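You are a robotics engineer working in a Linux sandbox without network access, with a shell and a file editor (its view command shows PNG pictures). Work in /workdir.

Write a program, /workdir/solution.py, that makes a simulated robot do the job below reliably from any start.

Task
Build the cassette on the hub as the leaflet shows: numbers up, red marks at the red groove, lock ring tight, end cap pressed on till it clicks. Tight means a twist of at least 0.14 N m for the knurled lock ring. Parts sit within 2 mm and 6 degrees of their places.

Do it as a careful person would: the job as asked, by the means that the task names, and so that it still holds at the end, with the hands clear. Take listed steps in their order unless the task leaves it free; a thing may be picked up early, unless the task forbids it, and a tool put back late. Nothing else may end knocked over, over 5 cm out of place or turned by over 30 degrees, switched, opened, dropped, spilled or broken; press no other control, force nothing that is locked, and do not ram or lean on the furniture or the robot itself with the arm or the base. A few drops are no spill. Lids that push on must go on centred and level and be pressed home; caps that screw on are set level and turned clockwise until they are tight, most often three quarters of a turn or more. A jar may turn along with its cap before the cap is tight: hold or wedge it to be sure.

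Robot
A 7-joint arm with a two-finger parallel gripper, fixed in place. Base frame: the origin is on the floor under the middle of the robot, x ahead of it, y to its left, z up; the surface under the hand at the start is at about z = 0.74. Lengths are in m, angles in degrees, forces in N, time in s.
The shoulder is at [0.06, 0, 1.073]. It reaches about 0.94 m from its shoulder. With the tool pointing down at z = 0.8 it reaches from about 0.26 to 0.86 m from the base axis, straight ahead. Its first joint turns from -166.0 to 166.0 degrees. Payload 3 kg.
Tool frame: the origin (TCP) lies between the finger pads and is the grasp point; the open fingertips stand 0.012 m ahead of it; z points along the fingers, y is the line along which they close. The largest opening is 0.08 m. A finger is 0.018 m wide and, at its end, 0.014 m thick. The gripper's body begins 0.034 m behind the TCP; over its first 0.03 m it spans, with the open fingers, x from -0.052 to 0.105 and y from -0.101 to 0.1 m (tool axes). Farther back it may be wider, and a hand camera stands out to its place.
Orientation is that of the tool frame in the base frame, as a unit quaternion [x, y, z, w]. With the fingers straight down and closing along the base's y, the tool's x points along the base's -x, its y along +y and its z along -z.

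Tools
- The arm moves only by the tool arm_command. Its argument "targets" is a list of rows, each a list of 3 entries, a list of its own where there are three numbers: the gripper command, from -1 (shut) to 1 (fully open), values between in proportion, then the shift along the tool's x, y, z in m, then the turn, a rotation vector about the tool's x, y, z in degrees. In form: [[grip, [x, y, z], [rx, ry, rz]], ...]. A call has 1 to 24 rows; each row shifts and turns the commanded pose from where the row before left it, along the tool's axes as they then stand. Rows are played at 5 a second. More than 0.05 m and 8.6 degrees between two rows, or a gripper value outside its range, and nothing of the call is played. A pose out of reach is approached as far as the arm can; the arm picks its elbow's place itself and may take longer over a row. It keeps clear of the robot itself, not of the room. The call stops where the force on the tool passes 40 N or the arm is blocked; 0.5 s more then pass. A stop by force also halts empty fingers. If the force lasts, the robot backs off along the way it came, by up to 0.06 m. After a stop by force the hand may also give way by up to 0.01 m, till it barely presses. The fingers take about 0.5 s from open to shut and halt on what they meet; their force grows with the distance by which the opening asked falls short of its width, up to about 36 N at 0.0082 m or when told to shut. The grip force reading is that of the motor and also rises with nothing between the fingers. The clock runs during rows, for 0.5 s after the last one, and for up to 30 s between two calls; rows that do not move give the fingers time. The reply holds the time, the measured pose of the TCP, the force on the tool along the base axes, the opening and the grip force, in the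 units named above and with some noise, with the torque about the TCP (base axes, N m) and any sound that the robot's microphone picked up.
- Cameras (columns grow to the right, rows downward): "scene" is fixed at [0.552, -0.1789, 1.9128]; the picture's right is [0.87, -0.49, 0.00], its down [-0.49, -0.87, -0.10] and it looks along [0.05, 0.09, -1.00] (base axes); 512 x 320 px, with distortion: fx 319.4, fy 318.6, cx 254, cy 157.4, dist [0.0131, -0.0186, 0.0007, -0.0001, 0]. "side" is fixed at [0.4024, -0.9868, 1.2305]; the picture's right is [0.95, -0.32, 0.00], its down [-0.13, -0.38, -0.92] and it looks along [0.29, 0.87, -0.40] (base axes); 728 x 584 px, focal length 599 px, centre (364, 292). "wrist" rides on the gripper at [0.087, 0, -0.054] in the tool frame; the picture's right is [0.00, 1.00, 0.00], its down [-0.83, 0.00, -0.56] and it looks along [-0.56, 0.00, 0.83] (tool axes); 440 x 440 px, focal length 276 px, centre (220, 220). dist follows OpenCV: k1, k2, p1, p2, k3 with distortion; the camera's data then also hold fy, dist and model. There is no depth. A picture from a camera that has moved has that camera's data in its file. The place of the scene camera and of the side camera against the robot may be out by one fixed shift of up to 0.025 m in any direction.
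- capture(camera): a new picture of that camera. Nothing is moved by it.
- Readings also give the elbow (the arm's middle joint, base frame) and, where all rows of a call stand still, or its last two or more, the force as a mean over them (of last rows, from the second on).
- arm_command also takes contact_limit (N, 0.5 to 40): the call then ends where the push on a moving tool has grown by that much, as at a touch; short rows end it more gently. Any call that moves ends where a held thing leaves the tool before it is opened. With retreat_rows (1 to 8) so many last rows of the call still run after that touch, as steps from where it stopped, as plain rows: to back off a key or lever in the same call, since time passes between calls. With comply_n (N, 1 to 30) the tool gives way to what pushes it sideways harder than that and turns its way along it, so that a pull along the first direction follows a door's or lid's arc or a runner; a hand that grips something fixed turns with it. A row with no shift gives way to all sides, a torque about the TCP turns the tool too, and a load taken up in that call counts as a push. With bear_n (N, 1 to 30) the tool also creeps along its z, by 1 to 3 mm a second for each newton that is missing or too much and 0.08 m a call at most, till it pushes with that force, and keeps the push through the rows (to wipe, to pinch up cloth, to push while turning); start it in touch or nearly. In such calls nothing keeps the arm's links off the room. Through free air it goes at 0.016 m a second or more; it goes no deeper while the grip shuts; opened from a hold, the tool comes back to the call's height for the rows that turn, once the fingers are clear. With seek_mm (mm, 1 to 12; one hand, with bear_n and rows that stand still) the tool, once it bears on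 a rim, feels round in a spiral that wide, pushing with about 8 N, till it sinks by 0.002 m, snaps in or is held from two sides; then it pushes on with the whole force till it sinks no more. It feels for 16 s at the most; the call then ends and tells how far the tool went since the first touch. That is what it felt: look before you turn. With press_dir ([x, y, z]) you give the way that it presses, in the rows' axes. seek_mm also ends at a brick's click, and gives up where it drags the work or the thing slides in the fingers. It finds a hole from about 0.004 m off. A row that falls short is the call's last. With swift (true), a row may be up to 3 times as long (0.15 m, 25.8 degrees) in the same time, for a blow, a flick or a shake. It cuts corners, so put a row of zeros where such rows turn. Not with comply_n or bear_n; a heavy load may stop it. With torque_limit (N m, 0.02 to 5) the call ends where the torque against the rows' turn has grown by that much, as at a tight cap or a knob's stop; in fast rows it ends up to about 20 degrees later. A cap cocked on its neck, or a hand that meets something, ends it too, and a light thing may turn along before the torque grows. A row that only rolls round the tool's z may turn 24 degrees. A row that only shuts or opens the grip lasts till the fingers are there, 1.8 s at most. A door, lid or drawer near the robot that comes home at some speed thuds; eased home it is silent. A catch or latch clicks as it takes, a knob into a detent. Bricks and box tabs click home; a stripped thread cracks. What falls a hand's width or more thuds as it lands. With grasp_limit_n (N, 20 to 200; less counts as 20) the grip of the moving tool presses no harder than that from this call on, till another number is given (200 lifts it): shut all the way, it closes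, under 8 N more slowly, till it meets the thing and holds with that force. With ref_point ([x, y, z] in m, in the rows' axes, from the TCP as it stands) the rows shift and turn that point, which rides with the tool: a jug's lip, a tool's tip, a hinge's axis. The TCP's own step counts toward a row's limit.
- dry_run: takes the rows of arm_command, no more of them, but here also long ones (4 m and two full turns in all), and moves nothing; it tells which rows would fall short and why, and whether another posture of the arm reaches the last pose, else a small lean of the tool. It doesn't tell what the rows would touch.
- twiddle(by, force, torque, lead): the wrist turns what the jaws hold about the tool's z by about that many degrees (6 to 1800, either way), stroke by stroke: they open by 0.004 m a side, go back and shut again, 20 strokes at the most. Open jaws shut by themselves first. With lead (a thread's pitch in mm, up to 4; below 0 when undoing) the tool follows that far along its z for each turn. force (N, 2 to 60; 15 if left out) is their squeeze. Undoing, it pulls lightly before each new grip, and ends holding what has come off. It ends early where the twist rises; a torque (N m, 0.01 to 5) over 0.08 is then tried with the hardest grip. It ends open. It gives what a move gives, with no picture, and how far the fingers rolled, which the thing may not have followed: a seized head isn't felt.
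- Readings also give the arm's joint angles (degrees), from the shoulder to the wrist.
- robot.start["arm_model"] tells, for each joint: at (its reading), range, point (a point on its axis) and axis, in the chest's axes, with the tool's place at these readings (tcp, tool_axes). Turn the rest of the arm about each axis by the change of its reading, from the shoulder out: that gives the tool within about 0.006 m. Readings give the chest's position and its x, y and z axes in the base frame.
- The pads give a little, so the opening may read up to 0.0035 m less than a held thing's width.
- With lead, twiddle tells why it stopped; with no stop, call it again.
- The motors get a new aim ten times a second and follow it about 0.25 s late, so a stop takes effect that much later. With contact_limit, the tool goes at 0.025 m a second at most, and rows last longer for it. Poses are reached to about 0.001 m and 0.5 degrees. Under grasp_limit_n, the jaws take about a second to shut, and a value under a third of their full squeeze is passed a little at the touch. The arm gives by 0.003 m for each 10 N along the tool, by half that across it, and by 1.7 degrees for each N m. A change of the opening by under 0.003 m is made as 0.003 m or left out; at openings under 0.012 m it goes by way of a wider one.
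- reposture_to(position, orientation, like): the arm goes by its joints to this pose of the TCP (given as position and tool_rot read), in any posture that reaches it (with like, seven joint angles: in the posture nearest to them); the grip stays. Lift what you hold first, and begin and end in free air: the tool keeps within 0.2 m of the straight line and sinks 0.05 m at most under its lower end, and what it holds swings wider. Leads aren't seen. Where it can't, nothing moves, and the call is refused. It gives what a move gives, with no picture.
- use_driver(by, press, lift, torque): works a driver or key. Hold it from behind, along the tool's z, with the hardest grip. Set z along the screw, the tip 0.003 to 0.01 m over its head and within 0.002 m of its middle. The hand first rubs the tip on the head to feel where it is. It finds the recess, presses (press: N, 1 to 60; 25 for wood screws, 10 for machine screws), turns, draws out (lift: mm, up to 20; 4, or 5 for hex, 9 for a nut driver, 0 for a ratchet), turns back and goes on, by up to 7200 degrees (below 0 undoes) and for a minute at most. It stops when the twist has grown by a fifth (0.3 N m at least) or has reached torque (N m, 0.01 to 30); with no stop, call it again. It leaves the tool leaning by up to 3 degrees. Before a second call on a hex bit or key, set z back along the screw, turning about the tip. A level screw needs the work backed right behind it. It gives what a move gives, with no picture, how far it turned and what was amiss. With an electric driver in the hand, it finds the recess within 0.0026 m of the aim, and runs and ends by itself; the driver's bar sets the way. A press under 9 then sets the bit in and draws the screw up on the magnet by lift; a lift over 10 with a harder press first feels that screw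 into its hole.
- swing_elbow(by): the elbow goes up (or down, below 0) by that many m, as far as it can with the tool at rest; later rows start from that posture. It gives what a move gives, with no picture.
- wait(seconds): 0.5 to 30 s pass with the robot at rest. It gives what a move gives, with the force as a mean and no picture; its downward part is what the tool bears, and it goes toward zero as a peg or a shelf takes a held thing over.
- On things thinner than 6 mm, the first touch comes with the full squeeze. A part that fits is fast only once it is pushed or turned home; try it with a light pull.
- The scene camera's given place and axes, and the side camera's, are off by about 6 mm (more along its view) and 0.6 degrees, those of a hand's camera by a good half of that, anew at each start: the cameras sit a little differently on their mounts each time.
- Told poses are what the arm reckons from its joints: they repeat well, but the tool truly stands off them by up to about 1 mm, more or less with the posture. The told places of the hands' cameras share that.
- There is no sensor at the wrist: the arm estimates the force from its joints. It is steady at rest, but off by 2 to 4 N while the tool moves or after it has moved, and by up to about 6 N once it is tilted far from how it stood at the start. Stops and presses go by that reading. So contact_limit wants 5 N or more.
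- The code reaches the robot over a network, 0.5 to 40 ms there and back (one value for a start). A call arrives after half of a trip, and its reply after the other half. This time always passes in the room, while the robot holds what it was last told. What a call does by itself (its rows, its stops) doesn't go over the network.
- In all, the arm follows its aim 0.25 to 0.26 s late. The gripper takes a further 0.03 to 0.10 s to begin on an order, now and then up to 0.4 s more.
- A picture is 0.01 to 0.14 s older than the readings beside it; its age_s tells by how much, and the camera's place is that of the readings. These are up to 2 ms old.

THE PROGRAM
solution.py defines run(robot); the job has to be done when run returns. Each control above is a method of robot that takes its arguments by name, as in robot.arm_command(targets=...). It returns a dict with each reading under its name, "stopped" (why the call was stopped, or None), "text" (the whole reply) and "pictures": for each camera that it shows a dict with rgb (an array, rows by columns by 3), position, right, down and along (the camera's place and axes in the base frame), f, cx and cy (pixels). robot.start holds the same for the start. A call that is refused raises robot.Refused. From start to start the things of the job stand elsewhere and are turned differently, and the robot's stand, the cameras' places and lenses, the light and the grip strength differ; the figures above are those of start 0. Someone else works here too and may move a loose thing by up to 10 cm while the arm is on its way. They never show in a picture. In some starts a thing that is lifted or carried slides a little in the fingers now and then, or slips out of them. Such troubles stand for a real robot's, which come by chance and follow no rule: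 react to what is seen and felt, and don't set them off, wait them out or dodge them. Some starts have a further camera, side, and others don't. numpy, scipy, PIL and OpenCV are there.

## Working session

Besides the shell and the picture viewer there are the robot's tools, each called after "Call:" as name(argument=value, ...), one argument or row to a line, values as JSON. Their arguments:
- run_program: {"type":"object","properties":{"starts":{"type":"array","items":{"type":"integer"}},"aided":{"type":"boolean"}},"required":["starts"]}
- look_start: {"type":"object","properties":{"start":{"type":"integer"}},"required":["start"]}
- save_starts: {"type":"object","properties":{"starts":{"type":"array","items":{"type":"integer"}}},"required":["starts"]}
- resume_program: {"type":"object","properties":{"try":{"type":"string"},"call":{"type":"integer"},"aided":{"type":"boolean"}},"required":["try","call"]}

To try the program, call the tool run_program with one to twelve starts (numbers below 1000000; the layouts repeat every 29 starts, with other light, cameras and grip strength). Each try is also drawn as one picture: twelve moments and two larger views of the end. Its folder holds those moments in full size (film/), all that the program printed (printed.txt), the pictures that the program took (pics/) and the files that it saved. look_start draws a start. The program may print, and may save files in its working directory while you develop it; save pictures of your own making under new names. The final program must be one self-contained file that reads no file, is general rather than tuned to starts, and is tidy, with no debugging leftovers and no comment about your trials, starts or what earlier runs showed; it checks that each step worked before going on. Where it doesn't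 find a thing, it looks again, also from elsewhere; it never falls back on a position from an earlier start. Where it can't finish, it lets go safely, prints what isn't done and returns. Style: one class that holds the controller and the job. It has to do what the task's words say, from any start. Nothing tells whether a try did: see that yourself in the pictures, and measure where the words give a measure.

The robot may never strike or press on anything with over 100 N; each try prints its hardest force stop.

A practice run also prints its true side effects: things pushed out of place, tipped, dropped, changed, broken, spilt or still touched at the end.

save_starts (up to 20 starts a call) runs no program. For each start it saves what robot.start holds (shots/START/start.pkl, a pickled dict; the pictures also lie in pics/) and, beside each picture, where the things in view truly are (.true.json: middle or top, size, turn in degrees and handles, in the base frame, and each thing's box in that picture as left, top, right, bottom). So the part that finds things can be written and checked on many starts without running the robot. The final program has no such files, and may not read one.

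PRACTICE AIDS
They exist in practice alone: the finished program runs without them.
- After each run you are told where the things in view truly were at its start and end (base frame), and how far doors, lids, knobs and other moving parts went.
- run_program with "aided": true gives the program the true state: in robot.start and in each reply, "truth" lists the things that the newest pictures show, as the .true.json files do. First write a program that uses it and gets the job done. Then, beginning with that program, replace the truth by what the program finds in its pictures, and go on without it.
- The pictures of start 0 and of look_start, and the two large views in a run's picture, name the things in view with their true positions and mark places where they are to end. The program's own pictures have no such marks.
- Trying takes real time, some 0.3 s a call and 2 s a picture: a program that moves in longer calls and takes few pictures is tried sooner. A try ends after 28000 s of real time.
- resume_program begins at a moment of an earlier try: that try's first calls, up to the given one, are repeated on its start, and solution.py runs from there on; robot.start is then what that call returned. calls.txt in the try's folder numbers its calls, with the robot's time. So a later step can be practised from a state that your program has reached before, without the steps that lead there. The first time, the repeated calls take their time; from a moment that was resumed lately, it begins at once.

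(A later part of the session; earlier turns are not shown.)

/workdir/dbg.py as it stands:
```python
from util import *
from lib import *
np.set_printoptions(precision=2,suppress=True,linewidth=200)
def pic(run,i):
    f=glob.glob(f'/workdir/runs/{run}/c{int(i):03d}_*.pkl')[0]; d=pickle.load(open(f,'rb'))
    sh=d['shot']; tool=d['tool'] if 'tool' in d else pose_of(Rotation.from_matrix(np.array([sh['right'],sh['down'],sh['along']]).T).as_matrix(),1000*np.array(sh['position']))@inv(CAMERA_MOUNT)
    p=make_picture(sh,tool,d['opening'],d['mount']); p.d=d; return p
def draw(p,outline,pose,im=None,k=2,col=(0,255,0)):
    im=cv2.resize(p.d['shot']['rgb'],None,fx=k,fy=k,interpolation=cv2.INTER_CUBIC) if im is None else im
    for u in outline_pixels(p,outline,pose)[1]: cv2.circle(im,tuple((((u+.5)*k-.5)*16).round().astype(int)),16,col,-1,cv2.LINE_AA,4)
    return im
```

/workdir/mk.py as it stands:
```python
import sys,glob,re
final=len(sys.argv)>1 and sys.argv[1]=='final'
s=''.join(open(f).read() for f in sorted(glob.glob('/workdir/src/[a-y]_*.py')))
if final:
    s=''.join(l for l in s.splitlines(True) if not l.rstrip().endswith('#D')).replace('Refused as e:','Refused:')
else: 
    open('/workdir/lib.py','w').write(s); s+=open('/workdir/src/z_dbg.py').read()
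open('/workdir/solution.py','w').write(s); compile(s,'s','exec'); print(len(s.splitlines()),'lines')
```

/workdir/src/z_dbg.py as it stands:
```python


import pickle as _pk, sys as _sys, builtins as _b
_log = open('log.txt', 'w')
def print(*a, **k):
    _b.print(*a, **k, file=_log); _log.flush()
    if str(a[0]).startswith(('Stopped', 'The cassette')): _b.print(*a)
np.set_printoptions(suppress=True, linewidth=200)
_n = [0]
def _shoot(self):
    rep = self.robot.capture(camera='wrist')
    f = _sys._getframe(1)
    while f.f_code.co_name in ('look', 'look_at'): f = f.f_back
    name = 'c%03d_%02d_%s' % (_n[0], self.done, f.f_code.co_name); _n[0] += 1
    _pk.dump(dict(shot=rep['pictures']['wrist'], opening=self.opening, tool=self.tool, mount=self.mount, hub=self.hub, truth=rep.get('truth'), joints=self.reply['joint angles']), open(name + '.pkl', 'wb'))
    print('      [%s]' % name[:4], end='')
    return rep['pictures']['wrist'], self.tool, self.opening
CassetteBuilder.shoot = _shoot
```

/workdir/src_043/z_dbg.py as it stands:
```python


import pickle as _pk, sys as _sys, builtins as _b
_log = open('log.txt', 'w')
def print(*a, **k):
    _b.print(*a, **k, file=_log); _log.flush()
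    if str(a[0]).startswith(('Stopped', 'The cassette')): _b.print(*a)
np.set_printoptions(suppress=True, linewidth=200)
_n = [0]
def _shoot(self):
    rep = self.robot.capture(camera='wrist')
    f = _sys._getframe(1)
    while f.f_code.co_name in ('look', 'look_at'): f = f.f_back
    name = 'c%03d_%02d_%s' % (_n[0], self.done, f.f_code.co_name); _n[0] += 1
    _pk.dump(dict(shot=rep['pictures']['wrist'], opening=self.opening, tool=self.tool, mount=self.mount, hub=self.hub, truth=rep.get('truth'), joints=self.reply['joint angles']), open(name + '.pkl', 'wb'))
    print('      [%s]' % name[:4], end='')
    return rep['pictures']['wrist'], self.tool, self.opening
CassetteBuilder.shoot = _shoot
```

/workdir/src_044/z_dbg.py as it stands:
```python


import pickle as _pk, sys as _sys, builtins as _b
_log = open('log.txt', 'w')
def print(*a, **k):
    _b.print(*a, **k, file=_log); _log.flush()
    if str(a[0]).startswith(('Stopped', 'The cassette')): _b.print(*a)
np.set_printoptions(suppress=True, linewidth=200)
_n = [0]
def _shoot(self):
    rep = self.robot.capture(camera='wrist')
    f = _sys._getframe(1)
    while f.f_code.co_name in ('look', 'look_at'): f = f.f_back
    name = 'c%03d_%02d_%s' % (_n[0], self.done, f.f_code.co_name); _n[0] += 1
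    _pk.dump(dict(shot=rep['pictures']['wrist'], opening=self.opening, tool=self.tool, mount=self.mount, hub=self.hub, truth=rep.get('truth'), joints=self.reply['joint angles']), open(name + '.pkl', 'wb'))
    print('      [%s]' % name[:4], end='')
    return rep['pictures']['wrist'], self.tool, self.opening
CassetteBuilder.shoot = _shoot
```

```bash
cd /workdir && (python3 smoke.py 044_start119 > tmp/s119.txt 2>&1 &  python3 smoke.py 044_start120 > tmp/s120.txt 2>&1; wait); for f in tmp/s119.txt tmp/s120.txt; do echo == $f; grep -E "grip|GRIP|Stopped|built|Error|carry|stock|spot|FLIP" $f | cut -c1-170 | head -60; done
```

```text
== tmp/s119.txt
  stock [('spo', 748, 133, 0.94), ('23T', 617, -49, 0.78), ('18T', 601, 161, 0.77), ('14T', 564, 55, 0.76), ('16T', 582, -379, 0.72), ('20T', 582, -606, 0.66), ('29T', 76
    spot [ 435. -159.  740.] room 72.0
  grip lock ring cost 0.90 depth 7.0 room 14 27.1 yaw 120 pitch -0
   carry rows 7 turn 0 dist 82 t 0.1 max strain 0.1 j7 [-140]
    spot [ 455. -269.  740.] room 62.0
  grip end cap cost 1.19 depth 10.0 room 6 38.4 yaw 45 pitch -0
   carry rows 6 turn 5 dist 89 t 0.1 max strain 0.0 j7 [-73]
  grip spoke guard cost 0.32 depth 6.0 room 26 63.7 yaw 91 pitch 30
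   carry rows 15 turn 31 dist 380 t 0.4 max strain 0.0 j7 [-52, -49, -48, -49, -50]
  grip gold shim cost 1.49 depth 13.0 room 21 19.3 yaw 20 pitch 30
   carry rows 12 turn 20 dist 282 t 0.2 max strain 0.0 j7 [-9, -10, -12, -14]
  grip 32T sprocket cost 0.60 depth 8.0 room 18 35.9 yaw -160 pitch 30
   carry rows 12 turn 40 dist 266 t 0.2 max strain 0.0 j7 [82, 71, 64]
  grip spacer cost 1.57 depth 13.0 room 20 8.9 yaw -160 pitch 30
   carry rows 11 turn 10 dist 278 t 0.2 max strain 0.1 j7 [61, 65, 71, 80]
  grip 29T sprocket cost 0.36 depth 7.0 room 40 76.9 yaw -69 pitch 30
   carry rows 13 turn 51 dist 280 t 0.3 max strain 0.0 j7 [47, 51, 55, 60]
  grip spacer cost 1.59 depth 13.0 room 20 9.3 yaw -160 pitch 30
   carry rows 10 turn 10 dist 219 t 0.2 max strain 0.1 j7 [58, 66, 76]
  grip 26T sprocket cost 0.45 depth 5.5 room 27 34.7 yaw 135 pitch 30
   carry rows 16 turn 15 dist 427 t 0.3 max strain 0.3 j7 [-167, -143, -118, -100, -90]
  grip spacer cost 1.45 depth 13.0 room 32 21.2 yaw -140 pitch 30
   carry rows 16 turn 20 dist 412 t 0.3 max strain 0.0 j7 [57, 55, 55, 57, 61]
  grip 23T sprocket cost 0.34 depth 3.5 room 23 36.0 yaw 36 pitch 30
   carry rows 10 turn 24 dist 187 t 0.2 max strain 0.0 j7 [-27, -38, -51]
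  grip spacer cost 1.53 depth 13.0 room 21 9.4 yaw -160 pitch 30
   carry rows 13 turn 10 dist 343 t 0.3 max strain 0.1 j7 [64, 65, 69, 75]
  grip 20T sprocket cost 0.71 depth 2.0 room 16 30.9 yaw 55 pitch 40
   carry rows 16 turn 55 dist 403 t 0.4 max strain 0.0 j7 [-67, -54, -43, -31, -18]
  grip spacer cost 1.63 depth 13.0 room 21 10.9 yaw 120 pitch 30
   carry rows 11 turn 30 dist 232 t 0.2 max strain 0.1 j7 [-46, -58, -66]
  grip 18T sprocket cost 1.43 depth 13.0 room 28 44.3 yaw 46 pitch 30
   carry rows 14 turn 31 dist 380 t 0.2 max strain 0.0 j7 [-17, -18, -20, -22, -24]
  grip spacer cost 1.62 depth 11.0 room 23 26.9 yaw 80 pitch 30
   carry rows 14 turn 50 dist 361 t 0.3 max strain 0.0 j7 [-30, -31, -33, -33, -33]
  grip 16T sprocket cost 1.67 depth 11.0 room 20 29.6 yaw -50 pitch 30
   carry rows 11 turn 60 dist 216 t 0.2 max strain 0.0 j7 [6, -1, -10, -18]
  grip spacer cost 2.15 depth 7.2 room 22 31.1 yaw 80 pitch 30
   carry rows 8 turn 20 dist 179 t 0.1 max strain 0.0 j7 [-42, -49]
  grip 14T sprocket cost 2.10 depth 7.2 room 23 10.8 yaw -54 pitch 30
   carry rows 11 turn 16 dist 282 t 0.2 max strain 0.0 j7 [30, 31, 32, 33]
  grip 12T sprocket cost 2.30 depth 6.2 room 29 36.2 yaw 25 pitch 30
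   carry rows 11 turn 25 dist 319 t 0.3 max strain 0.0 j7 [-49, -47, -46, -46]
  grip lock ring cost 0.33 depth 7.0 room 27 29.5 yaw -45 pitch -0
   carry rows 12 turn 70 dist 224 t 0.2 max strain 0.1 j7 [16, 0, -16, -33]
  grip end cap cost 0.09 depth 10.0 room 30 32.0 yaw -0 pitch -0
   carry rows 10 turn 25 dist 217 t 0.2 max strain 0.0 j7 [-35, -38, -43]
The cassette is built: lock ring tight, end cap clicked on.
== tmp/s120.txt
  stock [('spo', 648, 216, 0.93), ('23T', 574, 6, 0.79), ('18T', 501, 199, 0.78), ('14T', 495, 88, 0.76), ('29T', 707, 62, 0.7), ('32T', 733, -369, 0.67), ('16T', 593, -3
    spot [ 475. -257.  740.] room 62.0
  grip end cap cost 4.52 depth 13.6 room 9 4.4 yaw -90 pitch 42
   carry rows 18 turn 90 dist 129 t 0.3 max strain 0.3 j7 [34, 36, 35, 32, 27, 20]
  grip spoke guard cost 0.30 depth 6.0 room 43 96.7 yaw 47 pitch 30
   carry rows 16 turn 48 dist 412 t 0.3 max strain 0.0 j7 [-17, -14, -12, -11, -10]
  grip gold shim cost 1.57 depth 13.0 room 18 21.2 yaw 60 pitch 30
   carry rows 12 turn 30 dist 285 t 0.2 max strain 0.0 j7 [-26, -27, -28, -29]
  grip 32T sprocket cost 0.51 depth 8.0 room 19 34.5 yaw -145 pitch 30
   carry rows 12 turn 25 dist 268 t 0.3 max strain 0.0 j7 [76, 68, 64]
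  grip spacer cost 1.57 depth 13.0 room 20 14.6 yaw 60 pitch 30
   carry rows 11 turn 30 dist 248 t 0.2 max strain 0.1 j7 [-50, -54, -60]
  grip 29T sprocket cost 0.32 depth 7.0 room 31 72.1 yaw 68 pitch 30
   carry rows 12 turn 68 dist 282 t 0.3 max strain 0.0 j7 [-37, -30, -22, -15]
  grip spacer cost 1.63 depth 13.0 room 18 9.7 yaw 100 pitch 30
   carry rows 14 turn 40 dist 364 t 0.3 max strain 0.1 j7 [-29, -35, -40, -44, -47]
  grip 26T sprocket cost 0.61 depth 5.5 room 28 34.7 yaw 150 pitch 30
   carry rows 18 turn 30 dist 429 t 0.3 max strain 0.4 j7 [-187, -157, -120, -98, -86]
  grip spacer cost 1.54 depth 13.0 room 20 10.7 yaw -140 pitch 30
   carry rows 13 turn 20 dist 305 t 0.2 max strain 0.1 j7 [54, 55, 58, 62]
  grip 23T sprocket cost 0.34 depth 3.5 room 26 37.5 yaw 53 pitch 30
   carry rows 9 turn 7 dist 193 t 0.2 max strain 0.0 j7 [-29, -38, -47]
  grip spacer cost 1.52 depth 13.0 room 21 10.9 yaw -140 pitch 30
   carry rows 14 turn 20 dist 368 t 0.3 max strain 0.1 j7 [58, 57, 58, 60, 64]
  grip 20T sprocket cost 0.71 depth 2.0 room 16 31.1 yaw 70 pitch 40
   carry rows 17 turn 70 dist 411 t 0.3 max strain 0.1 j7 [-71, -57, -44, -31, -15]
  grip spacer cost 1.45 depth 13.0 room 32 14.6 yaw -140 pitch 30
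   carry rows 16 turn 20 dist 436 t 0.4 max strain 0.0 j7 [62, 59, 58, 59, 61]
  grip 18T sprocket cost 1.44 depth 13.0 room 28 42.4 yaw 63 pitch 30
   carry rows 15 turn 48 dist 381 t 0.3 max strain 0.0 j7 [-19, -19, -20, -20, -20]
  grip spacer cost 1.75 depth 11.0 room 18 11.6 yaw -40 pitch 30
   carry rows 10 turn 20 dist 236 t 0.2 max strain 0.0 j7 [19, 23, 27]
  grip 16T sprocket cost 1.64 depth 11.0 room 21 27.9 yaw -35 pitch 30
   carry rows 11 turn 45 dist 231 t 0.2 max strain 0.0 j7 [-1, -8, -14]
  grip spacer cost 2.24 depth 7.2 room 20 32.9 yaw 100 pitch 30
   carry rows 9 turn 10 dist 181 t 0.1 max strain 0.1 j7 [-43, -56, -65]
  grip 14T sprocket cost 2.09 depth 7.2 room 24 11.8 yaw -37 pitch 30
   carry rows 11 turn 33 dist 284 t 0.3 max strain 0.0 j7 [23, 26, 30, 36]
  grip 12T sprocket cost 2.30 depth 6.2 room 30 36.6 yaw 40 pitch 30
   carry rows 13 turn 10 dist 333 t 0.5 max strain 0.0 j7 [-54, -50, -47, -44]
  grip lock ring cost 0.89 depth 7.0 room 43 91.4 yaw -15 pitch -0
   carry rows 11 turn 45 dist 282 t 0.2 max strain 0.4 j7 [-15, -24, -34, -44]
  grip end cap cost 0.07 depth 10.0 room 30 32.0 yaw 15 pitch -0
   carry rows 10 turn 15 dist 220 t 0.1 max strain 0.0 j7 [-46, -45, -44]
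The cassette is built: lock ring tight, end cap clicked on.
```

```bash
cd /workdir && cat src/d_parts.py src/f_arm.py
```

```text
# ---------------------------------------------------------------- the parts

TABLE = 740.0           # nominal heights; every one is measured again before it is used
BOARD = TABLE + 10
ON_PEG = TABLE + 26
HUB_RIM = TABLE + 149.5
LOW_CORNER = np.array([-9.0, 0, 12])  # of a fingertip, when the hand leans


def leaning_grip(angle, reach, depth, pitch=30):
    """A tool pose in a part's frame that dips the fingertips' low corners under its top face.

    Held so, a part can be set on the hub with the fingers clear of the stack, and the camera looks down its bore.
    """
    return turn(Z, angle) @ shift(reach, 0, -depth) @ hand(0, pitch) @ shift(*-LOW_CORNER)


def depth_of(grip):
    return -apply(grip, [LOW_CORNER, LOW_CORNER * [-1, 1, 1]])[:, 2].min()


def rim_grips(angles, thickness=1.8):
    """(drawback, tool pose) across a flat part, which lies as near the middle of the pads as each depth allows.

    The shallow ones are for a part that lies flat on something; upright fingers take it best.
    """
    kinds = [(drawback, pitch, depth) for drawback, pitch in ((0, 30), (0.3, 43)) for depth in (13, 11, 7.2, 6.2)]
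    kinds += [(1.2, 2, 6.2), (1.5, 57, 6.2)]
    kinds += [(drawback, pitch, thickness + 0.7) for drawback, pitch in ((0, 2), (0.9, 30), (1.3, 43), (1.8, 57))]
    grips = []
    for drawback, pitch, depth in kinds:
        sin, cos, up = np.sin(np.radians(pitch)), np.cos(np.radians(pitch)), depth - 1
        reach = max(1, min((9 - up * sin) / cos, (up * cos - min(2.3, 0.6 * up)) / sin))
        grips += [(drawback + 18 / (depth + 3), leaning_grip(angle, reach, depth, pitch)) for angle in angles]
    return grips


def spoke_grips(inner, depth):
    """(drawback, tool pose) that pinch a spoke outside this radius: deep, or down to what the part lies on."""
    out = depth * np.sqrt(3)
    kinds = [(0, out, depth, 30), (1.2, out, 2.5, heading((out, 2))), (1.8, 6, 2.5, 30), (2, 6, 2.5, 43)]
    return [(drawback, leaning_grip(angle, inner + out, *rest))
            for drawback, out, *rest in kinds for angle in range(0, 360, 60)]


def side_grips(depth, middle, pad):
    """(drawback, tool pose) with the pads on both sides of a tall round part; the first is upright.

    Those for a part that has toppled bring this point of the pads to the part's middle.
    """
    kinds = [(0, depth, 0, 8.5 * Z)] + [(1.5, min(depth, 5), pitch, 8.5 * Z) for pitch in (-10, -20, 15, 30, 42)]
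    kinds += [(3, middle, pitch, np.array(pad)) for pitch in (-150, -133, -110, -90, -60, -45, 70, 90)]
    return [(drawback, shift(z=-down) @ hand(angle, pitch) @ shift(*-point))
            for drawback, down, pitch, point in kinds for angle in range(0, 360, 15)]


def make_part(name, radius, rim, **traits):
    """A part; the traits that need a word:

    width: what the jaws read when they hold it; opening, squeeze: what is asked of them before and then.
    least: how well a picture has to match it; rights_from: the lean from which it settles upright by itself.
    """
    usual = dict(outline=rim, tube=None, teeth=0, round=False, count=1, thickness=1.8, lies_at=ON_PEG, pinched=False,
                 band=radius - 2, colour=lambda band, beside: True, least=0.45, slack=1.5, slide=None, rights_from=76)
    part = Record(name=name, radius=radius, rim=rim, **{**usual, **traits})
    part.squeeze = traits.get('squeeze', max(part.width - (15 if part.teeth else 7), 0))
    part.tall = part.thickness > 5
    return part


def sprocket(teeth, **traits):
    tip = 6.35 / np.sin(np.pi / teeth) + 2.1
    rim = teeth_outline(teeth, tip)
    outline = np.vstack([rim, windows_outline(21.9, tip - 11.8, 3.8)]) if teeth >= 18 else rim
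    return make_part(f'{teeth}T sprocket', tip, rim, outline=outline, teeth=teeth, **traits)


def by_spoke(inner, depth):
    return dict(grips=spoke_grips(inner, depth), width=6, opening=13, pinched=True, squeeze=0)


def round_part(name, outer, inner, height, **traits):
    return make_part(name, outer, np.vstack([circle(outer), circle(inner)]), round=True, tube=(outer, inner, height),
                     band=(outer + inner) / 2, least=0.55, **{'thickness': height, **traits})


GUARD = make_part('spoke guard', 70.5, circle(70.5, 0, 60), **{**by_spoke(29.6, 6), 'width': 10.6, 'opening': 19},
                  outline=np.vstack([circle(70.5, 0, 60), windows_outline(28.3, 51.3, 6.2)]))
SHIM = round_part('gold shim', 21.4, 17.6, 1.8, width=41.8, opening=52, grips=rim_grips(range(0, 360, 20)),
                  colour=lambda band, beside: yellowness(band) > 0.17 and redness(band) < 0.25)
SPACER = round_part('spacer', 21.45, 17.6, 2.25, width=41.2, opening=52, count=7,
                    grips=rim_grips(range(0, 360, 20), 2.25),
                    colour=lambda band, beside: (band.mean() < 0.75 * beside and np.ptp(band) < 0.36 * band.mean()
                                                 and yellowness(band) < 0.17 and blueness(band) < 0.1))
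SPROCKETS = [sprocket(32, **by_spoke(23.4, 8)), sprocket(29, **by_spoke(23.4, 7)), sprocket(26, **by_spoke(23.3, 5.5)),
             sprocket(23, **by_spoke(22.7, 3.5)),
             sprocket(20, width=6, opening=10, pinched=True, squeeze=0, slack=0.6, slide=(1, 0, -0.6),
                      grips=[(0, leaning_grip(angle, 23, 2, 40)) for angle in range(0, 360, 60)]),
             sprocket(18, width=73.6, opening=80, grips=rim_grips(range(15, 360, 30))),
             sprocket(16, width=66.2, opening=78, grips=rim_grips(range(10, 360, 20))),
             sprocket(14, width=58.1, opening=70, grips=rim_grips(range(10, 360, 20))),
             sprocket(12, width=50.4, opening=62, grips=rim_grips(range(10, 360, 20), 3), thickness=4.1,
                      lies_at=ON_PEG + 2.3)]
LOCK_RING = round_part('lock ring', 19.7, 10.95, 7.3, width=37.1, opening=50, thickness=13.6, lies_at=TABLE + 13.6,
                       grips=side_grips(3.5, 3.7, (-6.5, 0, 10)),
                       colour=lambda band, beside: blueness(band) > 0.12)
END_CAP = round_part('end cap', 10, 7.4, 20.5, width=19.2, opening=34, lies_at=TABLE + 20.5, rights_from=3,
                     grips=side_grips(6.5, 10.2, (-3, 0, 9)), colour=lambda band, beside: redness(band) > 0.18)
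HUB = make_part('hub', 16.2, np.vstack([circle(16.15), circle(14.65), circle(9.05)]), round=True, count=8, width=0)


def release_height(part):
    """Where its top face stands over the hub's rim when the splines have taken it."""
    return 1.0 if part.thickness > 4 else -2.2


def leaflet():
    """The parts in their order, each with the height of its top face over the hub's rim."""
    steps, top = [(GUARD, -38.8), (SHIM, -35.8)], -35.8
    stack = [part for each in SPROCKETS[:-2] for part in (each, SPACER)] + SPROCKETS[-2:]
    for part in stack:
        top += part.thickness
        steps.append((part, top))
    return steps + [(LOCK_RING, 9.3), (END_CAP, 23.2)]


# ---------------------------------------------------------------- the arm's reach and the hand's bulk

def box(xs, ys, zs):
    axes = [np.linspace(low, high, int((high - low) / 14) + 2) for low, high in (xs, ys, zs)]
    return np.stack(np.meshgrid(*axes), -1).reshape(-1, 3)


HAND_BODY = np.vstack([box((-22, 22), (-102, 102), (-65, -34)), box((-32, 32), (-102, 102), (-100, -65)),
                       box((-52, -30), (-25, 25), (-85, -45)), box((30, 80), (-6, 6), (-90, -75)),
                       apply(CAMERA_MOUNT, box((-13, 13), (-13, 13), (-28, -2))),
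                       box((-32, 32), (-92, 92), (-135, -100)),
                       *[circle(radius, z)[:, :3] for radius, z in ((48, -100), (48, -125), (55, -150), (75, -185))]])
FOREARM = np.vstack([circle(46, z, 12)[:, :3] - X * back for z in range(-55, 126, 20) for back in (0, 45, 90)])
FINGER = np.vstack([box((-9, 9), (0, 14), (-5, 12)), FINGER_BLOCKS[1]])
HUB_BULK = [(36, -115), (28, -40), (16.4, 0), (9.7, 2.6), (7.5, 15)]  # cylinders: radius, and top over the rim


def fingers(*openings):
    return np.vstack([(FINGER + Y * opening / 2) * [1, side, 1] for opening in openings for side in (1, -1)])


def clearance(points, obstacles):
    """The least gap between points and upright cylinders, which are given as rows of x, y, radius and top."""
    beside = norm(points[:, None, :2] - obstacles[:, :2], axis=2) - obstacles[:, 2]
    return np.maximum(beside, points[:, 2:] - obstacles[:, 3]).min()


def forward(arm, joints):
    """The tool's pose at these joint angles, with each joint's axis and a point on it."""
    pose, axes, points = np.eye(4), [], []
    for axis, point, change in zip(arm.axes, arm.points, joints - arm.at):
        axes.append(pose[:3, :3] @ axis)
        points.append(apply(pose, point))
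        joint = turn(axis, change)
        joint[:3, 3] = point - joint[:3, :3] @ point
        pose = pose @ joint
    return pose @ arm.tool, np.array(axes), np.array(points)


def forearm(arm, joints):
    """Points on the wrist's end of the forearm, which bulges along the sixth joint's axis."""
    _, axes, points = forward(arm, joints)
    return apply(pose_of(np.transpose([axes[4], np.cross(axes[5], axes[4]), axes[5]]), points[4]), FOREARM)


def posture(arm, tool):
    """(strain, joint angles) of the easiest elbow-up posture for a tool pose; the strain is infinite out of reach."""
    azimuth = heading(tool[:3, 3] - arm.points[0])
    roll = azimuth - heading(-tool[:3, 0])
    low, high = arm.range.T
    best = np.inf, None
    for twist, bend in ((0, 50), (0, -20), (70, 25), (-70, 25)):
        joints = np.array([azimuth, 30, 0, 105, twist, bend, roll - 0.8 * twist])
        for _ in range(30):
            now, axes, points = forward(arm, joints)
            error = np.r_[(tool - now)[:3, 3] / 1000, np.radians(turn_vector(tool @ inv(now)))]
            if norm(error) < 3e-4:
                break
            jacobian = np.vstack([np.cross(axes, (now[:3, 3] - points) / 1000).T, axes.T])
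            jacobian[:, 2] = 0
            step = np.degrees(jacobian.T @ np.linalg.solve(jacobian @ jacobian.T + 1e-4 * np.eye(6), error))
            joints = joints + step * min(1, 20 / abs(step).max())
        else:
            continue
        joints = wrap(joints - (low + high) / 2) + (low + high) / 2
        room = np.minimum(joints - low, high - joints)
        room[3] = min(room[3], joints[3] - 25)
        strain = (np.maximum(0, 1 - np.r_[room / 30, abs(joints[5]) / 25]) ** 2).sum() + 0.2 * (joints[4] / 90) ** 2
        if room.min() > 3 and strain < best[0]:
            best = strain, joints
    return best
```

```bash
cd /workdir && (time python3 smoke.py 036_start104 x > tmp/sx.txt 2>&1); grep -E "^==|->|Error|Traceback|FLIP|NOGRIP" tmp/sx.txt | cut -c1-150 | head -150
```

```text
== lock ring [400.   0. 754.] lean 0 False
   -> True 1.8s
== lock ring [405.   4. 760.] lean 90 False
    FLIP [ 418. -107.  768.] yaw -75 pitch -20 48 70 cost 3.6
   -> False 4.2s
== lock ring [400.   0. 740.] lean 180 False
    FLIP [ 418. -107.  802.] yaw -255 pitch 47 -57 -133 cost 2.1
   -> False 6.5s
== lock ring [540. -40. 762.] lean 0 False
  NOGRIP lock ring 0
   -> False 5.7s
== lock ring [546. -35. 768.] lean 90 False
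  NOGRIP lock ring 0
   -> False 5.6s
== lock ring [540. -40. 748.] lean 180 False
  NOGRIP lock ring 0
   -> False 5.5s
== lock ring [610.  20. 762.] lean 0 False
  NOGRIP lock ring 0
   -> False 6.3s
== lock ring [616.  25. 768.] lean 90 False
  NOGRIP lock ring 0
   -> False 6.7s
== lock ring [610.  20. 748.] lean 180 False
  NOGRIP lock ring 0
   -> False 5.7s
== lock ring [660. -50. 762.] lean 0 False
  NOGRIP lock ring 0
   -> False 5.7s
== lock ring [666. -45. 768.] lean 90 False
  NOGRIP lock ring 0
   -> False 5.9s
== lock ring [660. -50. 748.] lean 180 False
  NOGRIP lock ring 0
   -> False 6.3s
== end cap [400.   0. 760.] lean 0 False
   -> True 2.0s
== end cap [408.   7. 750.] lean 90 False
    FLIP [ 418. -107.  802.] yaw 45 pitch 30 -57 -60 cost 1.9
   -> False 3.7s
== end cap [540. -40. 768.] lean 0 False
  NOGRIP end cap 0
   -> False 3.9s
== end cap [548. -33. 758.] lean 90 False
  NOGRIP end cap 0
   -> False 3.8s
== end cap [610.  20. 768.] lean 0 False
  NOGRIP end cap 0
   -> False 4.0s
== end cap [618.  27. 758.] lean 90 False
  NOGRIP end cap 0
   -> False 3.9s
== end cap [660. -50. 768.] lean 0 False
  NOGRIP end cap 0
   -> False 3.8s
== end cap [668. -43. 758.] lean 90 False
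  NOGRIP end cap 0
   -> False 3.7s
== spacer [400.   0. 742.] lean 0 False
   -> True 1.5s
== spacer [525. -40. 750.] lean 0 False
  NOGRIP spacer 0
   -> False 5.9s
== spacer [675. -50. 750.] lean 0 False
  NOGRIP spacer 0
   -> False 7.2s
== 23T sprocket [400.   0. 742.] lean 0 False
   -> True 0.3s
== 23T sprocket [400.   0. 742.] lean 0 True
    FLIP [ 418. -107.  814.] yaw -255 pitch 43 -61 -137 cost 1.9
   -> False 3.1s
== 23T sprocket [525. -40. 750.] lean 0 False
   -> True 0.2s
== 23T sprocket [525. -40. 750.] lean 0 True
    FLIP [ 418. -107.  814.] yaw -255 pitch 43 -61 -137 cost 3.1
   -> False 3.0s
== 23T sprocket [675. -50. 750.] lean 0 False
   -> True 0.2s
== 23T sprocket [675. -50. 750.] lean 0 True
    FLIP [ 418. -107.  814.] yaw -255 pitch 43 -61 -137 cost 2.0
   -> False 2.8s
== 18T sprocket [400.   0. 742.] lean 0 False
   -> True 0.9s
== 18T sprocket [400.   0. 742.] lean 0 True
    FLIP [ 418. -107.  834.] yaw 45 pitch 30 -74 -150 cost 2.5
   -> False 3.6s
== 18T sprocket [525. -40. 750.] lean 0 False
  NOGRIP 18T sprocket 0
   -> False 5.7s
== 18T sprocket [525. -40. 750.] lean 0 True
  NOGRIP 18T sprocket 0
   -> False 5.9s
== 18T sprocket [675. -50. 750.] lean 0 False
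  NOGRIP 18T sprocket 0
   -> False 7.4s
== 18T sprocket [675. -50. 750.] lean 0 True
  NOGRIP 18T sprocket 0
   -> False 8.5s
== 14T sprocket [400.   0. 742.] lean 0 False
   -> True 1.6s
== 14T sprocket [400.   0. 742.] lean 0 True
    FLIP [ 418. -107.  834.] yaw 45 pitch 30 -74 -150 cost 2.9
   -> False 4.6s
== 14T sprocket [525. -40. 750.] lean 0 False
  NOGRIP 14T sprocket 0
   -> False 5.7s
== 14T sprocket [525. -40. 750.] lean 0 True
  NOGRIP 14T sprocket 0
   -> False 5.7s
== 14T sprocket [675. -50. 750.] lean 0 False
  NOGRIP 14T sprocket 0
   -> False 7.5s
== 14T sprocket [675. -50. 750.] lean 0 True
  NOGRIP 14T sprocket 0
   -> False 7.6s
== 12T sprocket [400.   0. 744.] lean 0 False
   -> True 1.5s
== 12T sprocket [400.   0. 744.] lean 0 True
    FLIP [ 418. -107.  834.] yaw 45 pitch 30 -74 -150 cost 1.8
   -> False 3.9s
== 12T sprocket [525. -40. 752.] lean 0 False
  NOGRIP 12T sprocket 0
   -> False 5.4s
== 12T sprocket [525. -40. 752.] lean 0 True
  NOGRIP 12T sprocket 0
   -> False 5.3s
== 12T sprocket [675. -50. 752.] lean 0 False
  NOGRIP 12T sprocket 0
   -> False 6.4s
== 12T sprocket [675. -50. 752.] lean 0 True
  NOGRIP 12T sprocket 0
   -> False 6.5s
real	3m49.196s
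user	3m48.871s
sys	0m0.724s
```

```bash
cd /workdir && python3 mk.py && grep -c -i "inject" solution.py
```

```text
1604 lines
0
```

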